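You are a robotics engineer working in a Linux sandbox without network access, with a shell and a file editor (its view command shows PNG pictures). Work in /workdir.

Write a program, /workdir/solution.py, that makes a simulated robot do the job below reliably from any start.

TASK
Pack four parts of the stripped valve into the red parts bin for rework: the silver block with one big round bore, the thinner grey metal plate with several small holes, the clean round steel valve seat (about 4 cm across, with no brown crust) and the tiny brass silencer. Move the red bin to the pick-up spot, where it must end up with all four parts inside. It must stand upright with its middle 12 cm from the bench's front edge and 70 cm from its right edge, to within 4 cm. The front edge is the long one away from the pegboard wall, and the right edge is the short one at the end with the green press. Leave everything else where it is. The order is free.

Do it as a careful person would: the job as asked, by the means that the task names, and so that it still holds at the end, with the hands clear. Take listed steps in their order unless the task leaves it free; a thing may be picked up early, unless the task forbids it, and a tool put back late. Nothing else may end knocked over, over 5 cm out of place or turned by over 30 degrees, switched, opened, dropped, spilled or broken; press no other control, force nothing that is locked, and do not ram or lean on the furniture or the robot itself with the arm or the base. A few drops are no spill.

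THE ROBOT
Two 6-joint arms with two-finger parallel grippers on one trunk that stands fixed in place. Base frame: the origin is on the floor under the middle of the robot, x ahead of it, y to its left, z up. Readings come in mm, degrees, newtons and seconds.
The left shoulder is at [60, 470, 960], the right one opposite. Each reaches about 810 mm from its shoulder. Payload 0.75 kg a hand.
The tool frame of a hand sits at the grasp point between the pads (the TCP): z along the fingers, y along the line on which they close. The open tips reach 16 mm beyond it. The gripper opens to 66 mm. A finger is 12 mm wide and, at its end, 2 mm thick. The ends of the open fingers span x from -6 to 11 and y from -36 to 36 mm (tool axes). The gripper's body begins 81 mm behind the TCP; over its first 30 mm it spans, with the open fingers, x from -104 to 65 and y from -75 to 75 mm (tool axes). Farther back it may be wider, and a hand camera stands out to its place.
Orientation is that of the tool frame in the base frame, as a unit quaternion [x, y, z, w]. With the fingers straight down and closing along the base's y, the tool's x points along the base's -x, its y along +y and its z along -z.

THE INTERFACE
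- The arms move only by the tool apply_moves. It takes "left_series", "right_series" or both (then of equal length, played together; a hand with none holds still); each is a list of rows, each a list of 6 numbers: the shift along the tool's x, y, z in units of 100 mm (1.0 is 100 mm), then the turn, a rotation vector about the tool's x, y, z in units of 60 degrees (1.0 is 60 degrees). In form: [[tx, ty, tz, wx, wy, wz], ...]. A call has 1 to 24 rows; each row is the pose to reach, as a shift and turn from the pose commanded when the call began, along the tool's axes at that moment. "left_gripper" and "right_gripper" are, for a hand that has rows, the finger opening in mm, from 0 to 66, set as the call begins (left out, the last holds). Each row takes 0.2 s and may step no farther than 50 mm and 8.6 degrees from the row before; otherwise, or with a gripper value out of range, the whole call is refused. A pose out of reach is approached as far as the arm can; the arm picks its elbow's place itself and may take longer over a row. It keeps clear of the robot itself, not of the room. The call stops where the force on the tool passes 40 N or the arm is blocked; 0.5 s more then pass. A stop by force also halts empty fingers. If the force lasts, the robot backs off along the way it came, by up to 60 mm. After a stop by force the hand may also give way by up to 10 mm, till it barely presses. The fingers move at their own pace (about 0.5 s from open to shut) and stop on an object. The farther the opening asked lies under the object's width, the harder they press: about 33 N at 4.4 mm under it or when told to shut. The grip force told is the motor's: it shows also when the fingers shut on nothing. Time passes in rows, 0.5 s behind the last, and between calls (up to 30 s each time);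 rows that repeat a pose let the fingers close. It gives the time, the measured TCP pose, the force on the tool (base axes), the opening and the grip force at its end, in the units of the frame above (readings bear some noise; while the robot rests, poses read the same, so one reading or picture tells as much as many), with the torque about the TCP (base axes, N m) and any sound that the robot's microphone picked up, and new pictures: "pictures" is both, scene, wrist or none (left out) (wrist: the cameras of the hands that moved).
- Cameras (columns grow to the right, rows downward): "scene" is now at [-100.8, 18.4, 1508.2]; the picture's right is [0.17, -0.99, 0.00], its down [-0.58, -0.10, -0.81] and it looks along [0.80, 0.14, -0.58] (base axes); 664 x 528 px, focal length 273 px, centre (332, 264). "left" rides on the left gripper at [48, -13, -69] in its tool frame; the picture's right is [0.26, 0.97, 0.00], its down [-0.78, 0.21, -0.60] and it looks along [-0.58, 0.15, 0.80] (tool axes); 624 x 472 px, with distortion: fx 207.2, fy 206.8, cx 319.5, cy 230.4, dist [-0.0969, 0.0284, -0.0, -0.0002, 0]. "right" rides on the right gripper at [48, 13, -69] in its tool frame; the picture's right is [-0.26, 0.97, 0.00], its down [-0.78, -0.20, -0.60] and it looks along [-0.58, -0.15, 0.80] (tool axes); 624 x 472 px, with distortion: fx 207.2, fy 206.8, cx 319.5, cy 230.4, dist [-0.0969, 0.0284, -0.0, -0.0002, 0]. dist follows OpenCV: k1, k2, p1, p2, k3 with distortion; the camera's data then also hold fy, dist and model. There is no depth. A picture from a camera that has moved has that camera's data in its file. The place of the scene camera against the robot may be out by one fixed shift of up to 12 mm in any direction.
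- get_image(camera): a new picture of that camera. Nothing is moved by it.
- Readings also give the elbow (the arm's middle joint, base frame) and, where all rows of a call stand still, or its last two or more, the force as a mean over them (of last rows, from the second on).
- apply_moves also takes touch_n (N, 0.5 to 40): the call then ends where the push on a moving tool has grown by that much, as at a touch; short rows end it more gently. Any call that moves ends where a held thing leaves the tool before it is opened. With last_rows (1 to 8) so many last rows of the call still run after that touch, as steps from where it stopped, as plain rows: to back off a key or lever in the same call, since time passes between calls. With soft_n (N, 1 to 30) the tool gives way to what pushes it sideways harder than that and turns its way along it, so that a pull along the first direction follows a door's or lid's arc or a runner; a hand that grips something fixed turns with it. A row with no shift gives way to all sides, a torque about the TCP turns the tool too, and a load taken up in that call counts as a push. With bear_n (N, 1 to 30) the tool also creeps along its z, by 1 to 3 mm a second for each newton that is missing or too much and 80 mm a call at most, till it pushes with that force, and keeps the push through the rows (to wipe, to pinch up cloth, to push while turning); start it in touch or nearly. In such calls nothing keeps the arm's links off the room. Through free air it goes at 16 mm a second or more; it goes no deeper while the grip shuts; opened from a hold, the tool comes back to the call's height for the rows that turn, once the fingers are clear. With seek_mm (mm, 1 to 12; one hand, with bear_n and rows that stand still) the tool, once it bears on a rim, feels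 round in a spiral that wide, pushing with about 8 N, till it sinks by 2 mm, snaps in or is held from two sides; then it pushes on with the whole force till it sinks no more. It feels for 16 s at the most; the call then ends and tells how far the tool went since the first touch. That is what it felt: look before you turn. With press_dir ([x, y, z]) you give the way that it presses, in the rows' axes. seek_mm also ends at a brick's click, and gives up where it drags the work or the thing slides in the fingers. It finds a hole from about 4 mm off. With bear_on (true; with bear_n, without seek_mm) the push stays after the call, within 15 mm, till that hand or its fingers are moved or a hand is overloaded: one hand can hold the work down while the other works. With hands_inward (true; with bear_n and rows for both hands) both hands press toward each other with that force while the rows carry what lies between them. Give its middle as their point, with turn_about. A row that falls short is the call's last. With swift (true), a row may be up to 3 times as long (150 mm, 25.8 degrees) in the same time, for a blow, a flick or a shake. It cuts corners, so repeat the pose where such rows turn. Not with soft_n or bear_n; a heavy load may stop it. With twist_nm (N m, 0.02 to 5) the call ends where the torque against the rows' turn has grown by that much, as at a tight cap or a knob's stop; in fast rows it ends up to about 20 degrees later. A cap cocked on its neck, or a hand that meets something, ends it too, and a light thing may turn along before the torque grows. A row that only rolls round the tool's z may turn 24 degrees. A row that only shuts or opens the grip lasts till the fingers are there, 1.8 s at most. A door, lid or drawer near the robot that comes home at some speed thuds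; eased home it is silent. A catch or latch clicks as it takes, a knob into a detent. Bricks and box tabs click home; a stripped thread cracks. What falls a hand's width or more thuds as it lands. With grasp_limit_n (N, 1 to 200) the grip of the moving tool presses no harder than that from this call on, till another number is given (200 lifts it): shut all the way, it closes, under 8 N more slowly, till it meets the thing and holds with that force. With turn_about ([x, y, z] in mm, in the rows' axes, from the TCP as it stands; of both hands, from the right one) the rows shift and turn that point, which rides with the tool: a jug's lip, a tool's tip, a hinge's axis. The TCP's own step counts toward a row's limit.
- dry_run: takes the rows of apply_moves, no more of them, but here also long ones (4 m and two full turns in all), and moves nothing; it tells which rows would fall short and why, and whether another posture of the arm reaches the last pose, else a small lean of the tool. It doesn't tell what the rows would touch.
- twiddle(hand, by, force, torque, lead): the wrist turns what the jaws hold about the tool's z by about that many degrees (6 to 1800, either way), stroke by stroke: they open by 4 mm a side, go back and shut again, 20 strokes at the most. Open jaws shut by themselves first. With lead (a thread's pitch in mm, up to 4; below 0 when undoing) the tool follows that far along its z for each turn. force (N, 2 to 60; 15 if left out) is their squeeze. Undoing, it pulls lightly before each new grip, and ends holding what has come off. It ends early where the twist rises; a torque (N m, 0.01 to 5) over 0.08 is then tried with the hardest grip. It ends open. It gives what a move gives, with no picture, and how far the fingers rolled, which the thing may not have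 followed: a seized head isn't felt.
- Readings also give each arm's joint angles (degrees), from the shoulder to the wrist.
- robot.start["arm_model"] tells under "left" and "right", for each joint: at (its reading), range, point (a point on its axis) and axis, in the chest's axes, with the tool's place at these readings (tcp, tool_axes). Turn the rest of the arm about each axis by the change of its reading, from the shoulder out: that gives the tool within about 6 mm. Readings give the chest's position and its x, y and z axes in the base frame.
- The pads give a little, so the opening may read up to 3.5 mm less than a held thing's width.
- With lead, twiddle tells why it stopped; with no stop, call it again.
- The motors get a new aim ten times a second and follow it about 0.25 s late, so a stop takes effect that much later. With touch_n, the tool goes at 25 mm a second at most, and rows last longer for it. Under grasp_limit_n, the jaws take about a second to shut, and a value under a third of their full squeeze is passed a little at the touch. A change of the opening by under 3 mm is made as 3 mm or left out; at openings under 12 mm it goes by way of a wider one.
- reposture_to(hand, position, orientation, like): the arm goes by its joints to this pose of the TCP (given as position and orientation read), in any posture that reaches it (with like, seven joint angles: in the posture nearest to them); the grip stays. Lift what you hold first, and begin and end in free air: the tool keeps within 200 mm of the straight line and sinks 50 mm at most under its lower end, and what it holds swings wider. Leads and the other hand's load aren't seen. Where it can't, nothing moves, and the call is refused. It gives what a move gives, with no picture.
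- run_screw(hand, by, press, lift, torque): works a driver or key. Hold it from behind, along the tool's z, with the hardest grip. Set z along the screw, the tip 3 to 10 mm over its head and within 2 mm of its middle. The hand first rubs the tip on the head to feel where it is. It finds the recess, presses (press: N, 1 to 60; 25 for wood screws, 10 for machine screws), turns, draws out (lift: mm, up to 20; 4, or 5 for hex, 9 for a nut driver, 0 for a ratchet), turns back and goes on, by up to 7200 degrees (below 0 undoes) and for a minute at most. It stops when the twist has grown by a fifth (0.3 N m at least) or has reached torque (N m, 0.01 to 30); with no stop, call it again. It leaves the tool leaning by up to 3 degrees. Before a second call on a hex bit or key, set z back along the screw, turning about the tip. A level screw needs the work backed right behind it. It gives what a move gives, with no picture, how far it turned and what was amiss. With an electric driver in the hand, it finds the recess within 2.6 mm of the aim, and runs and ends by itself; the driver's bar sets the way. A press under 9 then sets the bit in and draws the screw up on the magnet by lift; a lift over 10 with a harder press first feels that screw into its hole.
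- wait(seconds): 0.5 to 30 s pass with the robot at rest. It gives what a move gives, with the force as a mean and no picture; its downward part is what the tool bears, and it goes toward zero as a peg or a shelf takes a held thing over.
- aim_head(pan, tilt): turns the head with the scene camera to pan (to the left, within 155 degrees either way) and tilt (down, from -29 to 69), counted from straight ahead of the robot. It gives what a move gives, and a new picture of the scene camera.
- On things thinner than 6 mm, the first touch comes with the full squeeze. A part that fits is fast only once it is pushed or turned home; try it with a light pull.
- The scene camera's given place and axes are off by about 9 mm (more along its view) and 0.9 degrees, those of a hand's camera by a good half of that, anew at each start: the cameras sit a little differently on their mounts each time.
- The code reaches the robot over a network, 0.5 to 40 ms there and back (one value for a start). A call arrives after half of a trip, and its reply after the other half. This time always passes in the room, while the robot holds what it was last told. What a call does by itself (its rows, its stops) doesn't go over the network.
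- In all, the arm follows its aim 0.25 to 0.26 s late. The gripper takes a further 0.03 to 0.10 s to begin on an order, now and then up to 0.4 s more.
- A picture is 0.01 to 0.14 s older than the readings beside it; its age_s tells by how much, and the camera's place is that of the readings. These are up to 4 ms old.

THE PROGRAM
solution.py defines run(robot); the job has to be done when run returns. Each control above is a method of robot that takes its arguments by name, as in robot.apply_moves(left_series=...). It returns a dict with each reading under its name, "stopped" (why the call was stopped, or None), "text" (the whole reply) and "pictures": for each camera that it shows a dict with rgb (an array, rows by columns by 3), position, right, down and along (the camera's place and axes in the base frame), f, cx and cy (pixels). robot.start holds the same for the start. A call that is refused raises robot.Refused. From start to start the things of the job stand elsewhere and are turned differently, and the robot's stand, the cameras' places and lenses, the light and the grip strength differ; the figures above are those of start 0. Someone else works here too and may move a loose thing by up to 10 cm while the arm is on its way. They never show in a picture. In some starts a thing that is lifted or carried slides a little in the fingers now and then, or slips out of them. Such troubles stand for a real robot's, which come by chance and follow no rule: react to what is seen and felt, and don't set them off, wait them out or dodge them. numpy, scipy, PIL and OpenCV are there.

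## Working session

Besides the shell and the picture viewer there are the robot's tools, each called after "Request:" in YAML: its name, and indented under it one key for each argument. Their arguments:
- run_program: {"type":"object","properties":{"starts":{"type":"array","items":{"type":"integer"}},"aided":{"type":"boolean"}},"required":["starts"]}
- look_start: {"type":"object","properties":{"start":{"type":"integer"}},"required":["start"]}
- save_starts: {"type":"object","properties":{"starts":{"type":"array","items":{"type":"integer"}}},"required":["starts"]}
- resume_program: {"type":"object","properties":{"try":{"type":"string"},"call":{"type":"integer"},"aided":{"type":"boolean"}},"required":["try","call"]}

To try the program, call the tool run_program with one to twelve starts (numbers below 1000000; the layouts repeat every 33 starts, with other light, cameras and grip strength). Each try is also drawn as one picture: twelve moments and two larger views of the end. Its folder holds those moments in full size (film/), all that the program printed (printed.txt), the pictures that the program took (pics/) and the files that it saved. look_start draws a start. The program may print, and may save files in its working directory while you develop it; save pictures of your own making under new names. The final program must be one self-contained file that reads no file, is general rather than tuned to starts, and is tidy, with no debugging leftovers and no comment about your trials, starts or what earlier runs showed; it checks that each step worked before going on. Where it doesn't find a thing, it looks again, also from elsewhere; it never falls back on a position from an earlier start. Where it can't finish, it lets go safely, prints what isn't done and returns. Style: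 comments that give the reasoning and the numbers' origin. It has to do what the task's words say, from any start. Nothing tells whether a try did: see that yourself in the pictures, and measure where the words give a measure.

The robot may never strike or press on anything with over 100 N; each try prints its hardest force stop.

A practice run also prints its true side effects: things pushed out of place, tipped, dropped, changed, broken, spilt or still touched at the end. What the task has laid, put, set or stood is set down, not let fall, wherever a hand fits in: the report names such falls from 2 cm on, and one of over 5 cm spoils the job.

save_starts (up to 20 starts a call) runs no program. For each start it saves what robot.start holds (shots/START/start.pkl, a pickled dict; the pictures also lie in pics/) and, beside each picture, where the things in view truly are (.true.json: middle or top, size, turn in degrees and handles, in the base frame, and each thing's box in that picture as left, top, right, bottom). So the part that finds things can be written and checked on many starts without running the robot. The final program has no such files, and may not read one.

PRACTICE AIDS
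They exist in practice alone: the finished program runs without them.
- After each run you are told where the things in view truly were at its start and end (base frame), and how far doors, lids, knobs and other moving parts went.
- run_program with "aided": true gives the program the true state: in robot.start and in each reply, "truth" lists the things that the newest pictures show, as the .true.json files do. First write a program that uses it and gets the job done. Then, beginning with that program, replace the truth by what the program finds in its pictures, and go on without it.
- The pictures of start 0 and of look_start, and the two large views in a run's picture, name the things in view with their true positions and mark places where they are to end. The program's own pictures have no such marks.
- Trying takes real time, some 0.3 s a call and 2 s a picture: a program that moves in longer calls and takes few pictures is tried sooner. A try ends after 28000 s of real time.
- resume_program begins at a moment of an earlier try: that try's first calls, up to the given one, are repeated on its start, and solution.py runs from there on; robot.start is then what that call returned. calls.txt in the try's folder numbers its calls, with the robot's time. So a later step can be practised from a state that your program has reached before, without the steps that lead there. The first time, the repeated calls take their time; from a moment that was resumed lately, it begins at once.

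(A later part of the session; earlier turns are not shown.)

```bash
cd /workdir; ls dev dev/src; wc -l dev/src/*.py; ls runs | tail -20
```

```text
dev:
build.py
cl.py
devlog.py
dv.py
e.py
e1.py
e2.py
e3.py
e4.py
e5.py
ed.py
fin.py
kin.py
lib0.py
mont.py
p_cam.py
src
st.py
t1.py
t2.py
t3.py
t4.py
t_band.py
t_bare.py
t_bin.py
t_bin2.py
t_bin3.py
t_bin4.py
t_binmodel.py
t_cal.py
t_cal2.py
t_det.py
t_det2.py
t_feat.py
t_fit.py
t_lay.py
t_lead.py
t_look.py
t_part.py
t_reach.py
t_seat.py
t_seat2.py
t_seg.py
t_sil.py
t_sil2.py
t_speck.py
t_speck2.py
t_stray.py
t_tip.py
t_tip2.py
t_tip3.py
t_tip4.py
truecam.py
ut.py

dev/src:
a_base.py
b_view.py
c_shape.py
d_things.py
e_hand.py
f_bench.py
g_arm.py
h_plan.py
i_job.py
   51 dev/src/a_base.py
   80 dev/src/b_view.py
   71 dev/src/c_shape.py
  273 dev/src/d_things.py
   36 dev/src/e_hand.py
   69 dev/src/f_bench.py
  226 dev/src/g_arm.py
   90 dev/src/h_plan.py
  436 dev/src/i_job.py
 1332 total
014_start1
014_start2
014_start4
014_start5
015_start0
015_start2
015_start4
015_start5
016_start10
016_start2
016_start3
016_start6
016_start7
016_start8
017_start11
017_start12
017_start13
017_start14
017_start15
017_start16
```

```bash
cd /workdir/dev/src; cat a_base.py b_view.py c_shape.py
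```

```text
from collections import namedtuple
from copy import copy, deepcopy
from itertools import product

import cv2
import numpy as np
from scipy import ndimage, optimize
from scipy.spatial.transform import Rotation

BENCH_Z = 880.0     # the bench top over the floor, which is the base frame's z = 0
X, Y, Z = np.eye(3)


class Trouble(Exception):
    """A step did not work; the job looks afresh and takes it up again."""


def turn(rotvec):
    return Rotation.from_rotvec(np.asarray(rotvec, float), degrees=True).as_matrix()


def heading(degrees):
    return np.array([np.cos(np.radians(degrees)), np.sin(np.radians(degrees)), 0.0])


def bearing(vector):
    return np.degrees(np.arctan2(vector[1], vector[0]))


def wrap(degrees, period=360):
    return (degrees + period / 2) % period - period / 2


def apart(a, b):
    """Distance between two places as seen from above."""
    return np.hypot(a[0] - b[0], a[1] - b[1])


def grid(*axes):
    return np.array(list(product(*axes)), float)


def placed(points, pose):
    """Points of a thing that stands at pose = (x, y, z of its underside, yaw)."""
    return np.asarray(points, float) @ turn(Z * pose[3]).T + pose[:3]


def within(points, pose):
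    """The reverse of placed."""
    return (np.asarray(points, float) - pose[:3]) @ turn(Z * pose[3])


# ------------------------------------------------------------------ pictures

class View:
    """A picture, its camera, and three ways of seeing its colours.

    log: logarithms of red, green and blue, in which a step doesn't depend on the light.
    tones: brightness and greenness. Bare metal is a little greener than the lilac bench even
      where it is just as bright, and a shadow is not; times 5 that counts like a plain step.
    red: 1 on the bin's plastic, 0 on anything grey, and a half where the two mix evenly.
    """

    def __init__(self, picture):
        rgb = picture["rgb"].astype(np.float32)
        self.log = np.log(rgb + 12)
        green = cv2.GaussianBlur(self.log[..., 1] - self.log[..., ::2].mean(2), (0, 0), 0.8)
        self.tones = np.dstack([self.log.mean(2), 5 * green])
        self.red = np.clip(((rgb[..., 0] - rgb[..., 1]) / (rgb[..., 0] + rgb[..., 1] + 25) - 0.11) / 0.12, 0, 1)
        self.warmth = np.median((self.log[..., 0] - self.log[..., 2])[self.red < 0.1])     # the colour cast
        self.place = np.array(picture["position"], float)
        self.axes = Rotation.from_matrix(np.c_[picture["right"], picture["down"], picture["along"]]).as_matrix()
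        self.focal = np.array([picture["f"], picture.get("fy", picture["f"])])
        self.centre = np.array([picture["cx"], picture["cy"]]) - 0.5    # arrays count from a pixel's middle
        self.k1, self.k2 = picture.get("dist", (0, 0))[:2]

    def moved(self, shift, rotvec=(0, 0, 0)):
        """The same picture with the camera shifted and turned along its own axes."""
        other = copy(self)
        other.place, other.axes = self.place + self.axes @ shift, self.axes @ turn(rotvec)
        return other

    def tilted(self, rotation, pivot):
        """The same picture with the camera turned about a point."""
        other = copy(self)
        other.place, other.axes = pivot + rotation @ (self.place - pivot), rotation @ self.axes
        return other

    def stretch(self, xy):
        r2 = (xy ** 2).sum(-1, keepdims=True)
        return 1 + self.k1 * r2 + self.k2 * r2 ** 2

    def project(self, points):
        seen = (np.asarray(points, float) - self.place) @ self.axes
        xy = seen[..., :2] / np.maximum(seen[..., 2:], 1e-3)
        return np.clip(xy * self.stretch(xy) * self.focal + self.centre, -1e4, 1e4)

    def on_level(self, pixels, z=BENCH_Z):
        """Where the rays through these pixels meet the height z."""
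        xy = seen = (np.asarray(pixels, float) - self.centre) / self.focal
        for _ in range(8):
            xy = seen / self.stretch(xy)
        rays = np.concatenate([xy, np.ones_like(xy[..., :1])], -1) @ self.axes.T
        return self.place + rays * (z - self.place[2]) / rays[..., 2:]

    def sample(self, image, points):
        """The image at a rows x columns array of points; NaN where they are out of sight."""
        uv = self.project(points).astype(np.float32)
        return cv2.remap(image, uv[..., 0], uv[..., 1], cv2.INTER_LINEAR, borderValue=(np.nan,) * 4)

    def hide(self, points):
        """Blank out what lies behind the convex body with these corners."""
        mask = np.zeros(self.red.shape, np.uint8)
        cv2.fillConvexPoly(mask, cv2.convexHull(np.rint(self.project(points)).astype(np.int32)), 1)
        mask = cv2.dilate(mask, np.ones((5, 5))) > 0
        self.log[mask] = self.tones[mask] = self.red[mask] = np.nan


def sheet(middle, reach, step, z):
    """A level square of points round middle; rows run along x and columns along y."""
    steps = np.arange(-reach, reach + step / 2, step)
    x, y = np.meshgrid(middle[0] + steps, middle[1] + steps, indexing="ij")
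    return np.dstack([x, y, np.full_like(x, z)])


def blur(image, sigma):
    """Gaussian blur that leaves out the NaNs."""
    known = np.isfinite(image).astype(np.float32)
    weight = cv2.GaussianBlur(known, (0, 0), sigma)
    return cv2.GaussianBlur(np.nan_to_num(image), (0, 0), sigma) / np.maximum(weight, 1e-6)


# ------------------------------------------------------------------ outlines

class Shape:
    """Outlines on a thing: points, outward normals, room on the inside, and if that is darker."""

    def __init__(self, *outlines):
        self.points, self.normals, self.room, self.dark = (np.concatenate(c) for c in zip(*outlines))

    def match(self, view, poses, gap):
        """For each pose, 0..1: how plainly the picture steps across the outlines, gap mm to each side."""
        cos, sin = np.cos(np.radians(poses[:, 3:])), np.sin(np.radians(poses[:, 3:]))
        across = np.minimum(gap, self.room)[:, None] * self.normals
        x, y, z = np.vstack([self.points + across, self.points - across]).T
        points = np.stack([cos * x - sin * y, sin * x + cos * y, z + 0 * cos], -1) + poses[:, None, :3]
        outside, inside = np.split(view.sample(view.tones, points), 2, axis=1)
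        step = outside - inside
        step = np.where(self.dark, step[..., 0], np.hypot(step[..., 0], step[..., 1]))
        return np.nan_to_num(step / (np.abs(step) + 0.2)).mean(1)    # saturates, so no glint decides alone

    def best(self, view, poses, gap):
        scores = self.match(view, poses, gap)
        return poses[scores.argmax()], scores.max()

    def refine(self, view, pose, twist=1.0):
        """Climb to the best pose near by. The thing's size in the picture gives its distance."""
        ray = placed(self.points.mean(0), pose) - view.place
        pixel = np.linalg.norm(ray) / view.focal[0]
        moves = grid(*[(0, -1, 1)] * 4) @ np.array([[1, 0, 0, 0], [0, 1, 0, 0], [*ray / 35, 0], [0, 0, 0, 2 * twist]])
        for size, gap in ((1.2, 2.5), (0.6, 1.5), (0.3, 1.0), (0.1, 1.0)):
            for _ in range(6):
                before = pose
                pose, _ = self.best(view, pose + size * moves, gap * pixel)
                if np.array_equal(pose, before):
                    break
        return pose

    def certainty(self, view, pose):
        """0..1: the edges are sharp, there is metal inside them, and the holes are dark."""
        points, normals = placed(self.points, pose), self.normals @ turn(Z * pose[3]).T
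        gap = max(1.6 * np.linalg.norm(pose[:3] - view.place) / view.focal[0], 1.5)

        def step(offsets):
            return np.subtract(*view.sample(view.tones, np.array([points + offsets, points - offsets])))

        across, along = (np.linalg.norm(step(gap * way), axis=1) for way in (normals, np.cross(Z, normals)))
        sharp = (across > 2 * along + 0.06)[~self.dark]
        metal = (step(5 * normals)[:, 1] < -0.07)[~self.dark]
        holes = (step(np.minimum(2 * gap, self.room)[:, None] * normals)[:, 0] > 0.12)[self.dark]
        return np.mean([signs.mean() for signs in (sharp, metal, holes) if len(signs)])


def outline(points, normals, room, dark):
    return points, normals, np.full(len(points), room), np.full(len(points), dark)


def circle(x, y, z, radius, count, dark):
    normals = np.array([heading(a) for a in np.arange(count) * 360 / count])
    return outline([x, y, z] + radius * normals, normals, radius, dark)


def line(start, end, normal, count, dark):
    points = np.linspace(start, end, 2 * count + 1)[1::2]
    return outline(points, np.tile(normal, (count, 1)), np.inf, dark)


def rectangle(width, length, z, dark):
    w, l = width / 2, length / 2
    return ([line((s * w, -l, z), (s * w, l, z), s * X, 10, dark) for s in (-1, 1)]
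            + [line((-w, s * l, z), (w, s * l, z), s * Y, 7, dark) for s in (-1, 1)])
```

```bash
cd /workdir/dev/src; cat d_things.py e_hand.py f_bench.py
```

```text
# ------------------------------------------------------------------ the parts

# Sizes in mm, measured in close pictures. A part's own x is the way the fingers close on it.
# look: its outlines from above; size: width, length, height;
# tips: how high over its underside the fingertips go for the grip.
Part = namedtuple("Part", "name look size tips round", defaults=[False])
PLATE = Part("plate", Shape(*rectangle(38, 61, 16, False), *[circle(x, y, 16, 2.4, 3, True) for x, y in (
    (-13, -17), (-14, 18.3), (0, -21.3), (0, 0), (-1, 23.7), (12.6, -23.4), (11, 1.5), (11.4, 20.7))]),
             (38, 61, 17), 6)
BLOCK = Part("block", Shape(*rectangle(38, 60, 29, False), circle(0, 0, 14, 9, 12, True),
                            *[circle(x, y, 29, 3, 6, True) for x in (-12.5, 12.5) for y in (-24, 24)]),
             (38, 60, 29), 13)
SEAT = Part("seat", Shape(circle(0, 0, 25, 18, 28, False), circle(0, 0, 38, 3, 10, True)), (36, 36, 39), 12, True)
SILENCER = Part("silencer", None, (9, 9, 11), 0, True)
PARTS = (SILENCER, PLATE, BLOCK, SEAT)      # low before high, so that the fingers stay above what is packed

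Sighting = namedtuple("Sighting", "part pose certainty", defaults=[0])
PLAIN = 0.78    # seen from above, the right part's certainty is about 0.95 and any other thing's under 0.75


def toppled(part):
    """The ways in which a part may lie after a fall, known by their outline alone."""
    if part is SEAT:    # on the rim of its disc, with the 22 mm stem on one side and the 16 mm nipple on the other
        steps = ((11, -19.5, -9.5), (18, -9.5, 5.5), (8, 5.5, 19.5))
        sides = [line((s * r, a, 18), (s * r, b, 18), s * X, 5, False) for r, a, b in steps for s in (-1, 1)]
        ends = [line((-r, y, 21), (r, y, 21), np.sign(y) * Y, 4, False) for r, y in ((11, -19.5), (8, 19.5))]
        return [Part(part.name, Shape(*sides, *ends), (36, 39, 36), 10)]
    sizes = [(*sorted(set(part.size) - {height}), height) for height in part.size] if part.look else []
    return [Part(part.name, Shape(*rectangle(*size, False)), size, max(size[2] - 16, 6)) for size in sizes]


def corners(size):
    return grid([-0.5, 0.5], [-0.5, 0.5], [0, 1]) * size


def box_gap(points, pose, size):
    """How far points stay beside or above a box (negative: inside it)."""
    local = within(points, pose)
    out = np.abs(local[..., :2]) - np.array(size[:2]) / 2
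    beside = np.linalg.norm(np.maximum(out, 0), axis=-1) + np.minimum(out.max(-1), 0)
    return np.maximum(beside, local[..., 2] - size[2])


def part_gap(points, part, pose):
    """The same for a part."""
    if not part.round:
        return box_gap(points, pose, part.size)
    offsets = points - pose[:3]
    return np.maximum(np.linalg.norm(offsets[..., :2], axis=-1) - part.size[0] / 2, offsets[..., 2] - part.size[2])


def peaks(image, points, window, floor):
    """The points at the image's local maxima, strongest first."""
    image = np.nan_to_num(image)
    top = (image == ndimage.maximum_filter(image, window)) & (image > floor)
    return points[top][np.argsort(-image[top])]


def fit_part(view, part, near, reach):
    """The pose within reach of a place at which a part fits best."""
    pose = np.r_[near[:3], 0]
    if part.round:      # with no yaw to search, the grid can be fine enough to hit the seat's small hole
        fine = np.arange(-reach, reach + 1, 1.5)
        pose, _ = part.look.best(view, pose + grid(fine, fine, [-5, 0, 5], [0]), 2)
    else:
        wide, close = np.arange(-reach, reach + 1, 4), np.arange(-4, 5, 2)
        pose, _ = part.look.best(view, pose + grid(wide, wide, [0], range(0, 360, 15)), 4.5)
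        pose, _ = part.look.best(view, pose + grid(close, close, [0], range(0, 360, 5)), 2.5)
    pose = part.look.refine(view, pose, twist=0 if part.round else 1)
    return Sighting(part, pose, part.look.certainty(view, pose))


def coloured_share(view, part, pose):
    """Share of a part's top that isn't bare metal: a whole valve's red cap, an old seat's brown crust."""
    top = placed(sheet((0, 0), 13, 1, part.size[2] * 0.7), pose)
    r, _, b = np.moveaxis(view.sample(view.log, top), -1, 0)
    return np.mean(r - b - view.warmth > 0.45)


def metal_parts(view, middle, reach, fallen=()):
    """Sightings of the block, the plate and the seat within reach of a place.

    Only a part that is known to have fallen is also looked for toppled.
    """
    points = sheet(middle, reach + 20, 2, BENCH_Z + 20)
    bright, green = np.moveaxis(view.sample(view.tones, points), -1, 0)
    metal = green - bright / 2      # each part is greenish or dark over some 25 mm about its middle
    spots = peaks((blur(metal, 5) - blur(metal, 15)) * np.isfinite(metal), points, 15, 0.05)[:10]
    found = []
    for kinds in (PLATE, BLOCK, SEAT), [kind for part in fallen for kind in toppled(part)]:
        taken = [seen.pose for seen in found]
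        for spot in spots:
            if apart(spot, middle) < reach + 20 and all(apart(spot, pose) > 35 for pose in taken):
                fits = [fit_part(view, kind, view.on_level(view.project(spot), BENCH_Z + kind.size[2]) - kind.size[2] * Z, 16)
                        for kind in kinds]
                fits = [seen for seen in fits if seen.certainty > PLAIN and abs(seen.pose[2] - BENCH_Z) < 20
                        and coloured_share(view, seen.part, seen.pose) < 0.15]
                found += sorted(fits, key=lambda seen: seen.certainty)[-1:]
    return found


def bench_tone(view, middle):
    """Brightness and greenness of the bench round a place; most of what is there is bench."""
    tones = view.sample(view.tones, sheet(middle, 150, 5, BENCH_Z))
    return np.median(tones[tones[..., 0] >= np.nanpercentile(tones[..., 0], 40)], axis=0)


def brass_speck(view, middle, reach, level=BENCH_Z):
    """Sighting of the yellowest speck of the silencer's size that stands alone, or None.

    The brass on the whole valves is as yellow, but it has metal and edges round it, not smooth bench or bin.
    """
    height = level + SILENCER.size[2] / 2 + 0.5
    points = sheet(middle, reach + 20, 1, height)
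    _, g, b = np.moveaxis(view.sample(view.log, points), -1, 0)
    bench, specks = bench_tone(view, middle), []
    # From close by the fingers' shadows make edges, and a glint on the rim may leave only the middle yellow.
    close = view.place[2] - level < 170
    for spot in peaks((blur(g - b, 2) - blur(g - b, 9)) * np.isfinite(g), points, 13, 0.04)[:40]:
        near = sheet(spot, 16, 0.5, height)
        radius = np.linalg.norm(near - spot, axis=-1)
        _, g, b = np.moveaxis(view.sample(view.log, near), -1, 0)
        ring = (radius > 10) & (radius < 16) & np.isfinite(g)
        if apart(spot, middle) > reach or ring.sum() < 500 or np.isnan(g[radius < 4]).any():
            continue
        bright, green = np.moveaxis(view.sample(view.tones, near) - bench, -1, 0)
        smooth = close | (np.hypot(*np.gradient(blur(bright, 2), 0.5)) < 0.04)
        ground = smooth & (green < 0.12) & (bright > -0.8) | (view.sample(view.red, near) > 0.5)
        yellow = np.nan_to_num(g - b - np.median((g - b)[ring]))
        islands, _ = ndimage.label(ndimage.binary_fill_holes(yellow > 0.4 * np.percentile(yellow[radius < 5], 85)))
        speck = islands == np.bincount(islands[radius < 3], minlength=2)[1:].argmax() + 1
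        if (ground[ring].mean() > 0.68 and (12 if close else 25) < speck.sum() / 4 < 200 and radius[speck].max() < 15
                and yellow[speck].mean() > 0.14):
            specks.append(Sighting(SILENCER, np.r_[near[speck].mean(0)[:2], level, 0], yellow[speck].mean()))
    return max(specks, key=lambda speck: speck.certainty - apart(speck.pose, middle) / 1000, default=None)


def clutter_gap(view, middle, known, bench):
    """A function that tells how far points stay from unnamed things that stand round a place.

    Whatever is much darker than the bench or of another colour counts, save paper (brighter)
    and the known (pose, size) boxes. It is taken to be 50 mm high, as the whole valves are.
    """
    points = sheet(middle, 130, 2, BENCH_Z)
    bright, green = np.moveaxis(np.nan_to_num(view.sample(view.tones, points) - bench_tone(view, middle)), -1, 0)
    busy = ((bright < -0.9) | ((np.abs(green) > 0.15) & (bright < -0.1))).astype(np.uint8)
    busy[bench.measure(points)[..., 0] < 20] = 0     # the floor shows beyond the front edge
    for pose, size in known:
        seen = view.on_level(view.project(placed(corners(np.add(size, (10, 10, 3))), pose)))
        cv2.fillConvexPoly(busy, cv2.convexHull(((seen - points[0, 0])[:, 1::-1] / 2).astype(np.int32)), 0)
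    busy = cv2.morphologyEx(busy, cv2.MORPH_OPEN, np.ones((3, 3)))
    busy[0, 0] = 1      # a distance needs something to be measured from
    gap = 2 * (ndimage.distance_transform_edt(1 - busy) - ndimage.distance_transform_edt(busy))

    def gap_of(places):
        cells = ((places - points[0, 0])[:, :2] / 2).T
        return np.maximum(ndimage.map_coordinates(gap, cells, order=1, cval=99), places[:, 2] - BENCH_Z - 50)

    return gap_of


# ------------------------------------------------------------------ the bin

# The bin's outside, from fits of its silhouette: 80 mm high and a little wider at the top.
# Its own y runs along its length; the low front wall with the white label is at -y.
RIM, LIP, FLOOR = 80.0, 45.0, 4.0
BIN_SIZE = (125, 170, RIM)
BIN_SIDE = np.array([[56, -78, 0], [56, 81, 0], [61, 84, RIM], [61, -81, RIM], [59, -80.5, LIP]])
BIN_POST = np.vstack([BIN_SIDE[3:], [[50, -80.5, LIP], [50, -81, RIM]]])    # a flange beside the low front
BIN_FACES = ([face * [side, 1, 1] for face in (BIN_SIDE, BIN_POST) for side in (-1, 1)]
             + [np.vstack([BIN_SIDE[edge], BIN_SIDE[edge[::-1]] * [-1, 1, 1]]) for edge in ([0, 1], [1, 2], [4, 0])])
BIN_LABEL = np.array([[45, -78, 6], [45, -80, 36], [-45, -80, 36], [-45, -78, 6]])


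def wall_gap(points):
    """How far points in the bin's own frame stay inside or above its walls."""
    x, y, z = np.moveaxis(points, -1, 0)
    back = np.where(z > 60, 70, 78)     # a stacking ledge juts in high on the back wall
    return np.minimum(np.maximum(np.minimum(55 + 0.04 * z - np.abs(x), back - y), z - RIM),
                      np.maximum(y + 76 + 0.1 * z, z - LIP))


def bin_patch(eye, pose, points, tilt=np.eye(3), pivot=0):
    """Which of a sheet of points look red from eye, if the bin stands at pose."""
    step = points[1, 0, 0] - points[0, 0, 0]
    patch = np.zeros(points.shape[:2], np.uint8)
    label = [(BIN_LABEL, 0)] if within(eye, pose)[1] < -95 else []
    for face, red in [(face, 1) for face in BIN_FACES] + label:
        rays = (placed(face, pose) - pivot) @ tilt + pivot - eye
        cells = (eye + rays * (points[0, 0, 2] - eye[2]) / np.minimum(rays[:, 2:], -5) - points[0, 0]) / step
        cv2.fillPoly(patch, [np.rint(cells[:, 1::-1] * 16).astype(np.int32)], red, shift=4)
    return patch.astype(np.float32)


BinFit = namedtuple("BinFit", "pose misfit tilt")


def fit_bin(view, pose, pivot=None, trust=0.0):
    """Gauss-Newton on the blurred difference between the bin's patch and the red that is seen.

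    A hand is tilted by some degrees against its reading. The bin is big enough to show that,
    so with a pivot (the TCP) the hand's true tilt and the bin's height are fitted too.
    A close view may show only two of the walls; with trust, the given place holds in what is left open.
    """
    points = sheet(view.on_level(view.project(pose[:3] + Z * RIM * 0.7), BENCH_Z + RIM), 170, 0.7, BENCH_Z + RIM)
    seen = view.sample(view.red, points)

    def patch(x):
        return bin_patch(view.place, x[:4], points, turn([x[4], x[5], 0]), 0 if pivot is None else pivot)

    def difference(x, sigma):
        return cv2.GaussianBlur(np.nan_to_num(patch(x) - seen), (0, 0), sigma)[::3, ::3].ravel()

    x, read = np.r_[pose, 0, 0], np.r_[pose[:2], BENCH_Z, pose[3], 0, 0]
    pull = np.diag([trust, trust, 0.3, 0, 0.1, 0.1] if pivot is not None else [0, 0, 1e5, 0, 1e5, 1e5])
    for sigma in (6, 6, 4, 3, 2, 2, 1.5, 1.5):
        slopes = np.array([(difference(x + d, sigma) - difference(x - d, sigma)) / (2 * d.sum())
                           for d in np.diag([1.5, 1.5, 2, 1, 0.7, 0.7])], float)
        x = x - np.linalg.solve(slopes @ slopes.T + pull + 1e-3 * np.eye(6),
                                slopes @ difference(x, sigma) + pull @ (x - read))
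    border = (cv2.morphologyEx(patch(x), cv2.MORPH_GRADIENT, np.ones((21, 21))) > 0) & np.isfinite(seen)
    misfit = np.abs(patch(x) - seen)[border].mean() if border.sum() > 2500 else 1.0
    return BinFit(x[:4], misfit, turn([x[4], x[5], 0]))


def find_bin(view, middle, reach, pivot=None):
    """Fit the bin to the largest red patch within reach of a place; None if it doesn't fit."""
    points = sheet(middle, reach + 200, 4, BENCH_Z)
    votes = np.nan_to_num(2 * view.sample(view.red, points) - 1)
    spot = points.reshape(-1, 3)[cv2.GaussianBlur(np.maximum(votes, 0), (0, 0), 12).argmax()]
    spot = view.on_level(view.project(spot), BENCH_Z + RIM / 2) - Z * RIM / 2
    trials = []
    for yaw in range(0, 360, 15):
        patch = bin_patch(view.place, np.r_[spot, yaw], sheet(spot, 240, 4, BENCH_Z))
        cover = cv2.filter2D(votes, -1, patch, borderType=cv2.BORDER_CONSTANT)
        trials.append((cover.max(), np.r_[points.reshape(-1, 3)[cover.argmax()], yaw]))
    rough = max(trials, key=lambda trial: trial[0])[1]
    fits = [fit_bin(view, rough + [0, 0, 0, yaw], pivot) for yaw in (0, 90, 180, 270)]
    # Front and back look much alike, so it takes a clearly better fit to turn a known bin round.
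    best = min(fits, key=lambda fit: fit.misfit + 0.01 * (len(middle) > 3 and abs(wrap(fit.pose[3] - middle[3])) > 60))
    return best if best.misfit < 0.2 else None



def seen_in_bin(view, bin_pose, known):
    """A part's Sighting (in the bin's frame, as known is) if it is there, near where it was put."""
    pose = np.r_[placed(known.pose[:3], bin_pose), 0]
    if known.part is SILENCER:
        seen = brass_speck(view, pose, 45, pose[2])
    else:
        seen = known.part.look and fit_part(view, known.part, pose, 12)
        top = seen and placed(sheet((0, 0), seen.part.size[0] / 2 - 4, 2, seen.part.size[2]), seen.pose)
        if not seen or np.mean(view.sample(view.red, top) < 0.5) < 0.5 or seen.certainty < 0.55:
            return None
    return seen and seen._replace(pose=np.r_[within(seen.pose[:3], bin_pose)[:2], FLOOR, seen.pose[3] - bin_pose[3]])


def stray_in_bin(view, bin_pose, part, packed):
    """Sighting (in the bin's frame) of whatever else covers the red floor, as the box round it."""
    if part is SILENCER:
        return next(filter(None, (seen_in_bin(view, bin_pose, Sighting(part, np.array([x, y, FLOOR, 0])))
                                  for x in (-25, 25) for y in (-50, 0, 50))), None)
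    view = deepcopy(view)
    for other, pose, _ in packed:
        view.hide(placed(placed(corners(np.add(other.size, 2)), pose), bin_pose))
    floor = sheet((0, 0), 74, 1, FLOOR + 20)[22:-22]
    islands, _ = ndimage.label(ndimage.binary_opening(view.sample(view.red, placed(floor, bin_pose)) < 0.8, np.ones((7, 7))))
    covered = islands == np.bincount(islands.ravel(), minlength=2)[1:].argmax() + 1
    if covered.sum() < 200:     # the smallest face of any part has 650 square mm, but steel mirrors the red
        return None
    (x, y), (width, length), yaw = cv2.minAreaRect(floor[covered][:, :2].astype(np.float32))
    return Sighting(Part(part.name, None, (width, length, 38), 0), np.array([x, y, FLOOR, yaw]))

# ------------------------------------------------------------------ the hand

TIP = 16.0      # the fingertips lie this far beyond the TCP
PAD_X = 2.0     # and their middle this far along the tool's x
CLEAR_Z = BENCH_Z + 150     # with the TCP this high, hand and load pass over the bin and the valves


def hand_points(opening):
    """Points round the hand, in the tool frame.

    Each finger widens like a pyramid from its 12 x 2 mm tip (measured in pictures);
    then come the camera and the gripper's body, as the robot's data give them.
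    """
    fingers = [[x, side * (opening / 2 + y), TIP - h] for side in (-1, 1) for h in np.arange(0, 72, 5.9)
               for x in np.linspace(-3.5 - 0.32 * h, 8 + 0.45 * h, 5) for y in (0, 2 + 0.46 * h)]
    body = grid(np.linspace(-104, 65, 9), np.linspace(-75, 75, 8), [-81])
    return np.vstack([fingers, grid([40, 66], [-22, 0, 22], [-63]), body])


def finger_outline(side, opening):
    """Corners of a finger as its own camera sees it: far edge, tip, near edge, then the root."""
    points = np.array([[-10.8, 2.5, -25], [-2.3, 0, 0], [7.3, 0, 0], [7.3, 1.6, 0], [11.7, 10.2, -20],
                       [14, 30, -50], [5, 90, -90], [-25, 5, -70], [-25, 5, -110]])
    return (points + [0, opening / 2, TIP]) * [1, side, 1]


def fingertip_shape(opening, eye):
    """The three edges of each fingertip that stand dark against the bench."""
    edges = []
    for side in (-1, 1):
        for start, end in finger_outline(side, opening)[[[0, 1], [1, 2], [3, 4]]]:
            normal = side * np.cross(end - start, start - eye)
            edges.append(line(start, end, normal / np.linalg.norm(normal), 10, True))
    return Shape(*edges)


# ------------------------------------------------------------------ the bench

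def find_edge(view, start, end, inward, nearest, farthest, contrast, swing, gap=4):
    """The strongest straight step up in brightness, nearest..farthest mm inward of a line.

    Its ends may swing by so many mm. Gives its ends, and its pixels to a fraction of a pixel.
    """
    offsets = np.arange(nearest - swing - gap, farthest + swing + gap + 1.0)
    points = np.linspace(start, end, 70)[:, None] + offsets[:, None] * inward
    grey = view.sample(view.tones, points)[..., 0]
    votes = np.tanh(np.nan_to_num(np.roll(grey, -gap, 1) - np.roll(grey, gap, 1)) / contrast)
    slants = np.rint(np.outer(np.arange(-swing, swing + 1), np.linspace(-1, 1, 70))).astype(int)
    lines = slants[:, None] + np.arange(swing + gap, len(offsets) - swing - gap)[:, None]
    lines = lines.reshape(-1, 70)
    columns = lines[votes[np.arange(70), lines].sum(1).argmax()]
    found = []
    for row, column in enumerate(columns):
        rise = np.diff(grey[row, column - gap:column + gap + 1])
        if rise.sum() > contrast / 2:
            middles = points[row, column - gap:column + gap] + inward / 2
            found.append(np.average(middles, axis=0, weights=np.maximum(rise, 0) ** 2))
    return points[0, columns[0]], points[-1, columns[-1]], view.project(np.reshape(found, (-1, 3)))


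class Bench:
    """The bench's front and right edges, and the head camera's true seat on its mount.

    That camera is off by about a degree, which is 40 mm at the far right edge. But the edges
    must come out in the same place however the head is turned, and that tells the error.
    """

    def __init__(self, front_views, corner_views):
        lower, upper, right = [], [], []
        for view in corner_views + front_views:
            # From the floor inward come the top's front face, then the still brighter top itself.
            start, end, pixels = find_edge(view, (0, 550, BENCH_Z), (0, -850, BENCH_Z), X, 100, 430, 0.3, 60)
            lower.append((view, pixels))
            start, end, pixels = find_edge(view, start, end, X, 10, 40, 0.06, 6)
            upper.append((view, pixels))
            if view in corner_views:
                right.append((view, find_edge(view, end + 5 * X, end + 450 * X, Y, -450, 100, 0.2, 25, 8)[2]))

        def spans(x, edge, z, direction):
            return np.concatenate([v.moved(x[:3], x[3:6]).on_level(pixels, z) @ direction for v, pixels in edge])

        def errors(x):
            front, side, yaw, thickness = x[6:]
            return np.concatenate([spans(x, lower, BENCH_Z - thickness, heading(yaw)) - front,
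                                   spans(x, upper, BENCH_Z, heading(yaw)) - front,
                                   (spans(x, right, BENCH_Z, heading(yaw + 90)) - side) / 2, x[:3] / 9])

        if min(sum(len(pixels) for _, pixels in edge) for edge in (upper, right)) < 40:
            raise Trouble("the bench's edges are not in sight")
        x = np.zeros(6)
        x = np.r_[x, np.median(spans(x, upper, BENCH_Z, X)), np.median(spans(x, right, BENCH_Z, Y)), 0, 35]
        x = optimize.least_squares(errors, x, loss="cauchy", f_scale=0.7).x
        self.mount = x[:3], x[3:6]
        # The right edge is seen at a flat angle and comes out one pixel too near, which is 8 mm there.
        self.corner = np.r_[turn(Z * x[8])[:2, :2] @ (x[6:8] - [0, 8]), BENCH_Z, x[8]]
        self.goal = self.at(120, 700)       # the pick-up spot, as the task gives it

    def at(self, from_front, from_right):
        return placed([from_front, from_right, 0], self.corner)

    def measure(self, points):
        """Distances from the front edge and from the right edge."""
        return within(points, self.corner)[..., :2]
```

```bash
cd /workdir/dev/src; cat g_arm.py h_plan.py
```

```text
# ------------------------------------------------------------------ the arms

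def attitude(yaw, lean=(0, 0, 0)):
    """Tool axes with the fingers down and the camera looking toward yaw, then turned by lean."""
    return turn(lean) @ turn(Z * yaw) @ np.diag([-1.0, 1, -1])


def yaw_and_lean(axes):
    """The reverse of attitude."""
    hinge = np.cross(-Z, axes[:, 2])
    lean = hinge * np.degrees(np.arccos(min(-axes[2, 2], 1))) / max(np.linalg.norm(hinge), 1e-9)
    return bearing(turn(-lean) @ -axes[:, 0]), lean


def toward(direction, degrees):
    """The lean that swings the fingertips toward a bearing."""
    return degrees * heading(direction - 90)


class Link:
    """The robot with its newest readings."""

    def __init__(self, robot):
        self.robot, self.readings = robot, dict(robot.start)

    def call(self, control, **arguments):
        try:
            reply = getattr(self.robot, control)(**arguments)
        except self.robot.Refused as refusal:
            raise Trouble(f"{control} was refused: {refusal}")
        self.readings.update(reply)
        return reply


class Arm:
    # Lengths from robot.start["arm_model"]: the upper arm runs 300 mm up and 60 mm forward.
    UPPER, CRANK, FOREARM, HAND = np.hypot(300, 60), np.degrees(np.arctan2(60, 300)), 300.0, 199.7
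    EASY_SPAN, FULL_SPAN = 586.0, 596.0     # shoulder to wrist; 606 mm is the arm stretched out
    # Friction leaves each joint up to this many degrees behind its command (measured by moving
    # to and fro), which is some 10 mm at the TCP. Commands are given that much ahead.
    SLACK = np.array([0.17, 0.9, 0.5, 0.1, 0.3, 0.2])

    def __init__(self, link, side):
        self.link, self.side = link, side
        self.shoulder = np.array([60.0, 470.0 if side == "left" else -470.0, 960.0])
        self.lead = np.zeros(6)         # how far each joint's command is thought to be ahead, within SLACK
        self.camera_shift, self.camera_fit = np.zeros(3), 0.5

    def reading(self, name):
        return self.link.readings[f"{self.side}_{name}"]

    @property
    def place(self):
        return np.array(self.reading("position"), float)

    @property
    def axes(self):
        return Rotation.from_quat(self.reading("orientation")).as_matrix()

    @property
    def opening(self):
        return self.reading("grip_width")

    def forward(self, joints):
        swing, shoulder, elbow = joints[:3]
        upper = turn(Z * swing) @ turn(Y * (shoulder + self.CRANK))
        fore = turn(Z * swing) @ turn(Y * (shoulder + elbow))
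        axes = fore @ Rotation.from_euler("ZYZ", joints[3:], degrees=True).as_matrix()
        return self.shoulder + self.UPPER * upper[:, 2] + self.FOREARM * fore[:, 2] + self.HAND * axes[:, 2], axes

    def wrist(self, place, axes):
        return place - self.HAND * axes[:, 2] - self.shoulder

    def inverse(self, place, axes):
        wrist = self.wrist(place, axes)
        a, b, span = self.UPPER, self.FOREARM, min(np.linalg.norm(wrist), 605)
        slant = np.degrees(np.arctan2(np.hypot(*wrist[:2]), wrist[2]))
        shoulder = slant - np.degrees(np.arccos((a * a + span * span - b * b) / (2 * a * span))) - self.CRANK
        elbow = 180 - np.degrees(np.arccos((a * a + b * b - span * span) / (2 * a * b))) + self.CRANK
        fore = turn(Z * bearing(wrist)) @ turn(Y * (shoulder + elbow))
        return np.r_[bearing(wrist), shoulder, elbow, Rotation.from_matrix(fore.T @ axes).as_euler("ZYZ", True)]

    def reaches(self, place, axes):
        """Within reach with some to spare, clear of the wrist's stops (175 degrees) and of its dead point."""
        if not 200 < np.linalg.norm(self.wrist(place, axes)) < self.EASY_SPAN:
            return False
        pitch, roll = self.inverse(place, axes)[4:]
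        return 15 < pitch < 120 and abs(roll) < 165

    def outward(self, place):
        return bearing(place[:3] - self.shoulder)

    def drawn_in(self, place, axes):
        """The place, or where that is out of reach the nearest at its height."""
        wrist = self.wrist(place, axes)
        excess = np.hypot(*wrist[:2]) - np.sqrt(self.FULL_SPAN ** 2 - wrist[2] ** 2)
        return place - max(excess, 0) * heading(bearing(wrist))

    def send(self, rows, **options):
        stopped = self.link.call("apply_moves", pictures="none", **options,
                                 **{f"{self.side}_series": np.array(rows, float).tolist()})["stopped"]
        if stopped:
            self.lead = np.zeros(6)     # a stop sets the command back to where the tool is
            raise Trouble(stopped)

    def glide(self, place, axes, stride):
        """One straight move, stride mm to a row, with each joint's friction made up for."""
        ends = []
        for p, a in ((self.place, self.axes), (place, axes)):
            yaw, lean = yaw_and_lean(a)
            ends.append(np.r_[p, self.outward(p) + wrap(yaw - self.outward(p)), lean])   # never past the roll's stop
        change = ends[1] - ends[0]
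        count = int(max(np.linalg.norm(change[:3]) / stride, np.linalg.norm(change[3:]) / 7)) + 1
        joints = self.inverse(self.place, self.axes)
        commands = [joints + self.lead]
        for point in np.linspace(*ends, count + 1)[1:]:
            a = attitude(point[3], point[4:])
            before, joints = joints, self.inverse(self.drawn_in(point[:3], a), a)
            self.lead = np.clip(self.lead + 15 * (joints - before), -self.SLACK, self.SLACK)
            # A row may step 50 mm and 8.6 degrees at the most.
            (p0, a0), (p1, a1) = self.forward(commands[-1]), self.forward(joints + self.lead)
            angle = np.degrees(Rotation.from_matrix(a0.T @ a1).magnitude())
            rows = int(max(np.linalg.norm(p1 - p0) / (1.15 * stride), angle / 8)) + 1
            commands += list(np.linspace(commands[-1], joints + self.lead, rows + 1)[1:])
        poses = [self.forward(command) for command in commands + commands[-1:]]
        for first in range(1, len(poses), 24):
            origin, frame = poses[first - 1]
            self.send([np.r_[(p - origin) @ frame / 100, Rotation.from_matrix(frame.T @ a).as_rotvec(True) / 60]
                       for p, a in poses[first:first + 24]])

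    def move(self, place, axes=None, to_within=8.0, stride=35):
        """Go straight to a pose, and close in on it up to three more times."""
        axes = self.axes if axes is None else axes
        place = self.drawn_in(np.asarray(place, float), axes)
        if self.place[2] - place[2] > 40:   # a long descent may end 10 mm off, a short one doesn't
            self.glide(place + (self.place - place) * 20 / (self.place[2] - place[2]), axes, stride)
        for _ in range(4):
            self.glide(place, axes, stride)
            if np.linalg.norm(self.place - place) < to_within:
                break

    def rise(self):
        if self.place[2] < CLEAR_Z - 10:
            self.move(np.r_[self.place[:2], CLEAR_Z], to_within=15, stride=20)

    def travel(self, place, axes, to_within=8.0):
        """Up to a height at which nothing is in the way, across, and down."""
        if apart(place, self.place) > 30 or np.abs(axes - self.axes).max() > 0.15:
            self.rise()
            if place[2] < CLEAR_Z - 10:
                self.move(np.r_[place[:2], CLEAR_Z], axes, to_within=15)
        self.move(place, axes, to_within)

    def push(self):
        """The shoulder's downward torque in N m; friction alone gives up to 3.

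        Along the arm the force reading jumps by 30 N with the elbow's friction. That has no lever here.
        """
        wrist = self.wrist(self.place, self.axes)
        return np.cross(wrist / 1000, self.reading("force")) @ heading(bearing(wrist) - 90)

    def creep(self, place, axes, beyond=0.0):
        """Feel down to place, or that much beyond it; gives how far short of it the tool ends.

        At a touch the tool stays behind its steps while the shoulder pushes, by then with some 10 N.
        """
        way = (place - self.place) / np.linalg.norm(place - self.place)
        end, behind = place + beyond * way, 0.0
        for _ in range(50):
            left, before = (end - self.place) @ way, self.place
            step = min(left, 5)
            if left < 1.5:
                break
            ahead = end - (left - step) * way
            if behind > 0 or np.linalg.norm(ahead - before - step * way) < 1.5:     # no steering against a touch
                ahead = before + step * way
            self.glide(ahead, axes, 8)
            gain = max((self.place - before) @ way, 0)
            behind = behind + step - gain if gain < step / 2 else 0.0
            if behind > 3 and self.push() > 5 or behind > 22:
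                self.send([np.r_[-min(behind, 8) * way @ self.axes / 100, 0, 0, 0]])    # ease off the push
                break
        return (place - self.place) @ way

    def grip(self, opening):
        self.send(np.zeros((3, 6)), **{f"{self.side}_gripper": float(min(opening, 66))})
        return self.opening

    def park(self):
        """Out to the arm's own side, 270 mm over the bench and out of the head's view."""
        out = np.sign(self.shoulder[1])
        self.travel(np.array([200, 680 * out, 1150.0]), attitude(50 * out), to_within=30)

    def viewpoint(self, target, distance):
        """The pose that has target straight beyond the fingers, leaning no more than the reach asks."""
        for degrees in range(0, 61, 4):
            axes = attitude(self.outward(target), toward(self.outward(target), degrees))
            place = target[:3] - distance * axes[:, 2]
            if np.linalg.norm(self.wrist(place, axes)) < self.EASY_SPAN:
                break
        return np.r_[place[:2], max(place[2], CLEAR_Z)], axes

    def look(self):
        """A view from the camera's true place, with the fingers blanked out."""
        view = View(self.link.call("get_image", camera=self.side)["pictures"][self.side])
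        if self.opening > 60 and self.camera_fit < 0.8:
            self.calibrate(view.moved(np.zeros(3)))
        view = view.moved(self.camera_shift)
        for side in (-1, 1):
            view.hide(finger_outline(side, self.opening) @ self.axes.T + self.place)
        return view

    def calibrate(self, view):
        """Place the camera so that the fingertips lie where it shows them; the plainest view counts.

        Its given place is off by up to 15 mm. After this, a thing's offset from the fingertips
        comes out right however far the hand itself is from its reading.
        """
        view.place, view.axes = (view.place - self.place) @ self.axes, self.axes.T @ view.axes
        tips, span = fingertip_shape(self.opening, view.place), np.arange(-18, 19, 2)
        pose = tips.refine(view, tips.best(view, grid(span, span, span, [0]), 2)[0], twist=0)
        fit = tips.match(view, pose[None], 0.7)[0]
        if fit > self.camera_fit:
            self.camera_shift, self.camera_fit = -pose[:3] @ view.axes, fit


# ------------------------------------------------------------------ planning

Grip = namedtuple("Grip", "axes opening anchor")    # anchor: the middle of the part's underside, in the tool frame


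def anchor_for(part, axes, opening):
    """Where a standing part must be in the tool frame for the lowest fingertip to be at part.tips."""
    corner = (grid([PAD_X - 5, PAD_X + 5], [-opening / 2, opening / 2], [TIP]) @ axes.T)[:, 2].min()
    pad = np.array([PAD_X, 0, TIP - min(5, part.size[2] / 3)])     # the spot that the part's axis goes through
    return pad - axes[2] * ((axes @ pad)[2] - corner + part.tips)


def plan_grip(arm, part, pose, gap_of):
    """The reachable grip that keeps farthest from other things.

    The right hand is best upright, to fit into the bin. The left one only hands parts over,
    and a lean of 12 degrees lets it reach 40 mm farther toward the right one.
    """
    best_lean = 12 if arm.side == "left" else 0
    opening = part.size[0] + (15 if part is SILENCER else 18)
    hand, options = hand_points(opening), []
    for yaw in pose[3] + (np.arange(0, 360, 15) if part.round else np.array([-90, 90])):
        # Leaning across the fingers would tip a big part in the grip, so it gets little of that.
        for ahead, across in product(range(-30, 31, 6), (0, -8, 8, -16, 16) if part is SILENCER else (0, -6, 6)):
            axes = attitude(yaw, toward(yaw, ahead) + toward(yaw + 90, across))
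            anchor = anchor_for(part, axes, opening)
            place = pose[:3] - axes @ anchor
            if arm.reaches(place, axes):
                gap = min(gap_of(hand @ axes.T + place).min(), 10)
                cost = 0.15 * abs(ahead - best_lean) + 0.4 * abs(across) + 0.01 * abs(wrap(yaw - arm.outward(pose)))
                if arm.side == "right" and part is not SILENCER and (ahead or across):
                    cost += 8       # such a grip won't fit into the bin, so the part must be taken twice
                options.append((gap - cost, gap, Grip(axes, opening, anchor)))
    if not options:
        raise Trouble(f"the {part.name} is out of reach")
    _, gap, grip = max(options, key=lambda option: option[0])
    if gap < -6:
        raise Trouble(f"there is no room for the fingers round the {part.name}")
    return grip


# The floor (111 x 156 mm) takes the big parts in three rows, with the silencer beside the block;
# of all layouts tried against the hand's shape this leaves the widest gaps, about 5 mm.
LAYOUT = {"plate": (0, -42), "block": (-18, 6), "seat": (3, 49), "silencer": (30, 4)}


def plan_packing(arm, part, anchor, bin_pose, packed):
    """Pose in the bin's frame for a held part, and the tool's axes in that frame.

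    It keeps to the layout unless the reach or the parts that are already in call for a shift.
    """
    hand = hand_points(part.size[0] + 5) - anchor
    if part.round:
        body = np.array([heading(a) * part.size[0] / 2 + 3 * Z for a in range(0, 360, 20)])
    else:
        body = grid(np.linspace(-0.5, 0.5, 7) * part.size[0], np.linspace(-0.5, 0.5, 9) * part.size[1], [3])
    spots = grid(np.arange(-42, 43, 3), np.arange(-60, 61, 2), [FLOOR])
    options = []
    for yaw, lean in product((0, 90, 180, 270), (0, 8, 16) if part is SILENCER else (0,)):
        axes = attitude(yaw, toward(yaw, lean))
        hand_at, body_at = spots[:, None] + hand @ axes.T, spots[:, None] + placed(body, [0, 0, 0, yaw + 90])
        # A finger that brushes a wall only nudges the light bin, so that gap counts as 4 mm more.
        gaps = [wall_gap(hand_at).min(1) + 4, wall_gap(body_at).min(1)]
        for other, pose, _ in packed:
            gaps += [part_gap(hand_at, other, pose).min(1) + 3, part_gap(body_at, other, pose).min(1)]
        worth = np.minimum(np.min(gaps, axis=0), 4) - 0.1 * lean
        worth -= np.linalg.norm(spots[:, :2] - LAYOUT[part.name], axis=1) ** 0.5
        worth -= 8 * (part.size[1] > 50 and yaw in (90, 270))     # lengthwise it would fill two rows
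        true_axes = turn(Z * bin_pose[3]) @ axes
        for i in np.argsort(-worth)[:40]:
            over_rim = placed(spots[i] + Z * RIM, bin_pose) - true_axes @ anchor
            if arm.reaches(over_rim, true_axes):
                twist = abs(wrap(yaw + bin_pose[3] - arm.outward(bin_pose)))
                options.append((worth[i] - 0.003 * twist, np.r_[spots[i], yaw + 90], axes))
                break
    if not options:
        raise Trouble("the bin is out of reach")
    return max(options, key=lambda option: option[0])[1:]


def wall_pinches(arm, pose):
    """(cost, TCP, axes) of the reachable ways to pinch a side wall, 22 mm down from its rim."""
    for side, along, flip, lean in product((-1, 1), (0, -25, 25), (-90, 90), range(-24, 25, 8)):
        yaw = pose[3] + flip
        axes = attitude(yaw, toward(yaw, lean) + toward(pose[3], -3 * side))     # the wall slopes by 3 degrees
        place = placed([58 * side, along, RIM - 22], pose) - axes @ [PAD_X, 0, TIP]
        if arm.reaches(place + 25 * Z, axes):
            yield 0.2 * abs(lean) + 0.15 * abs(along) + 0.02 * abs(wrap(yaw - arm.outward(place))), place, axes
```

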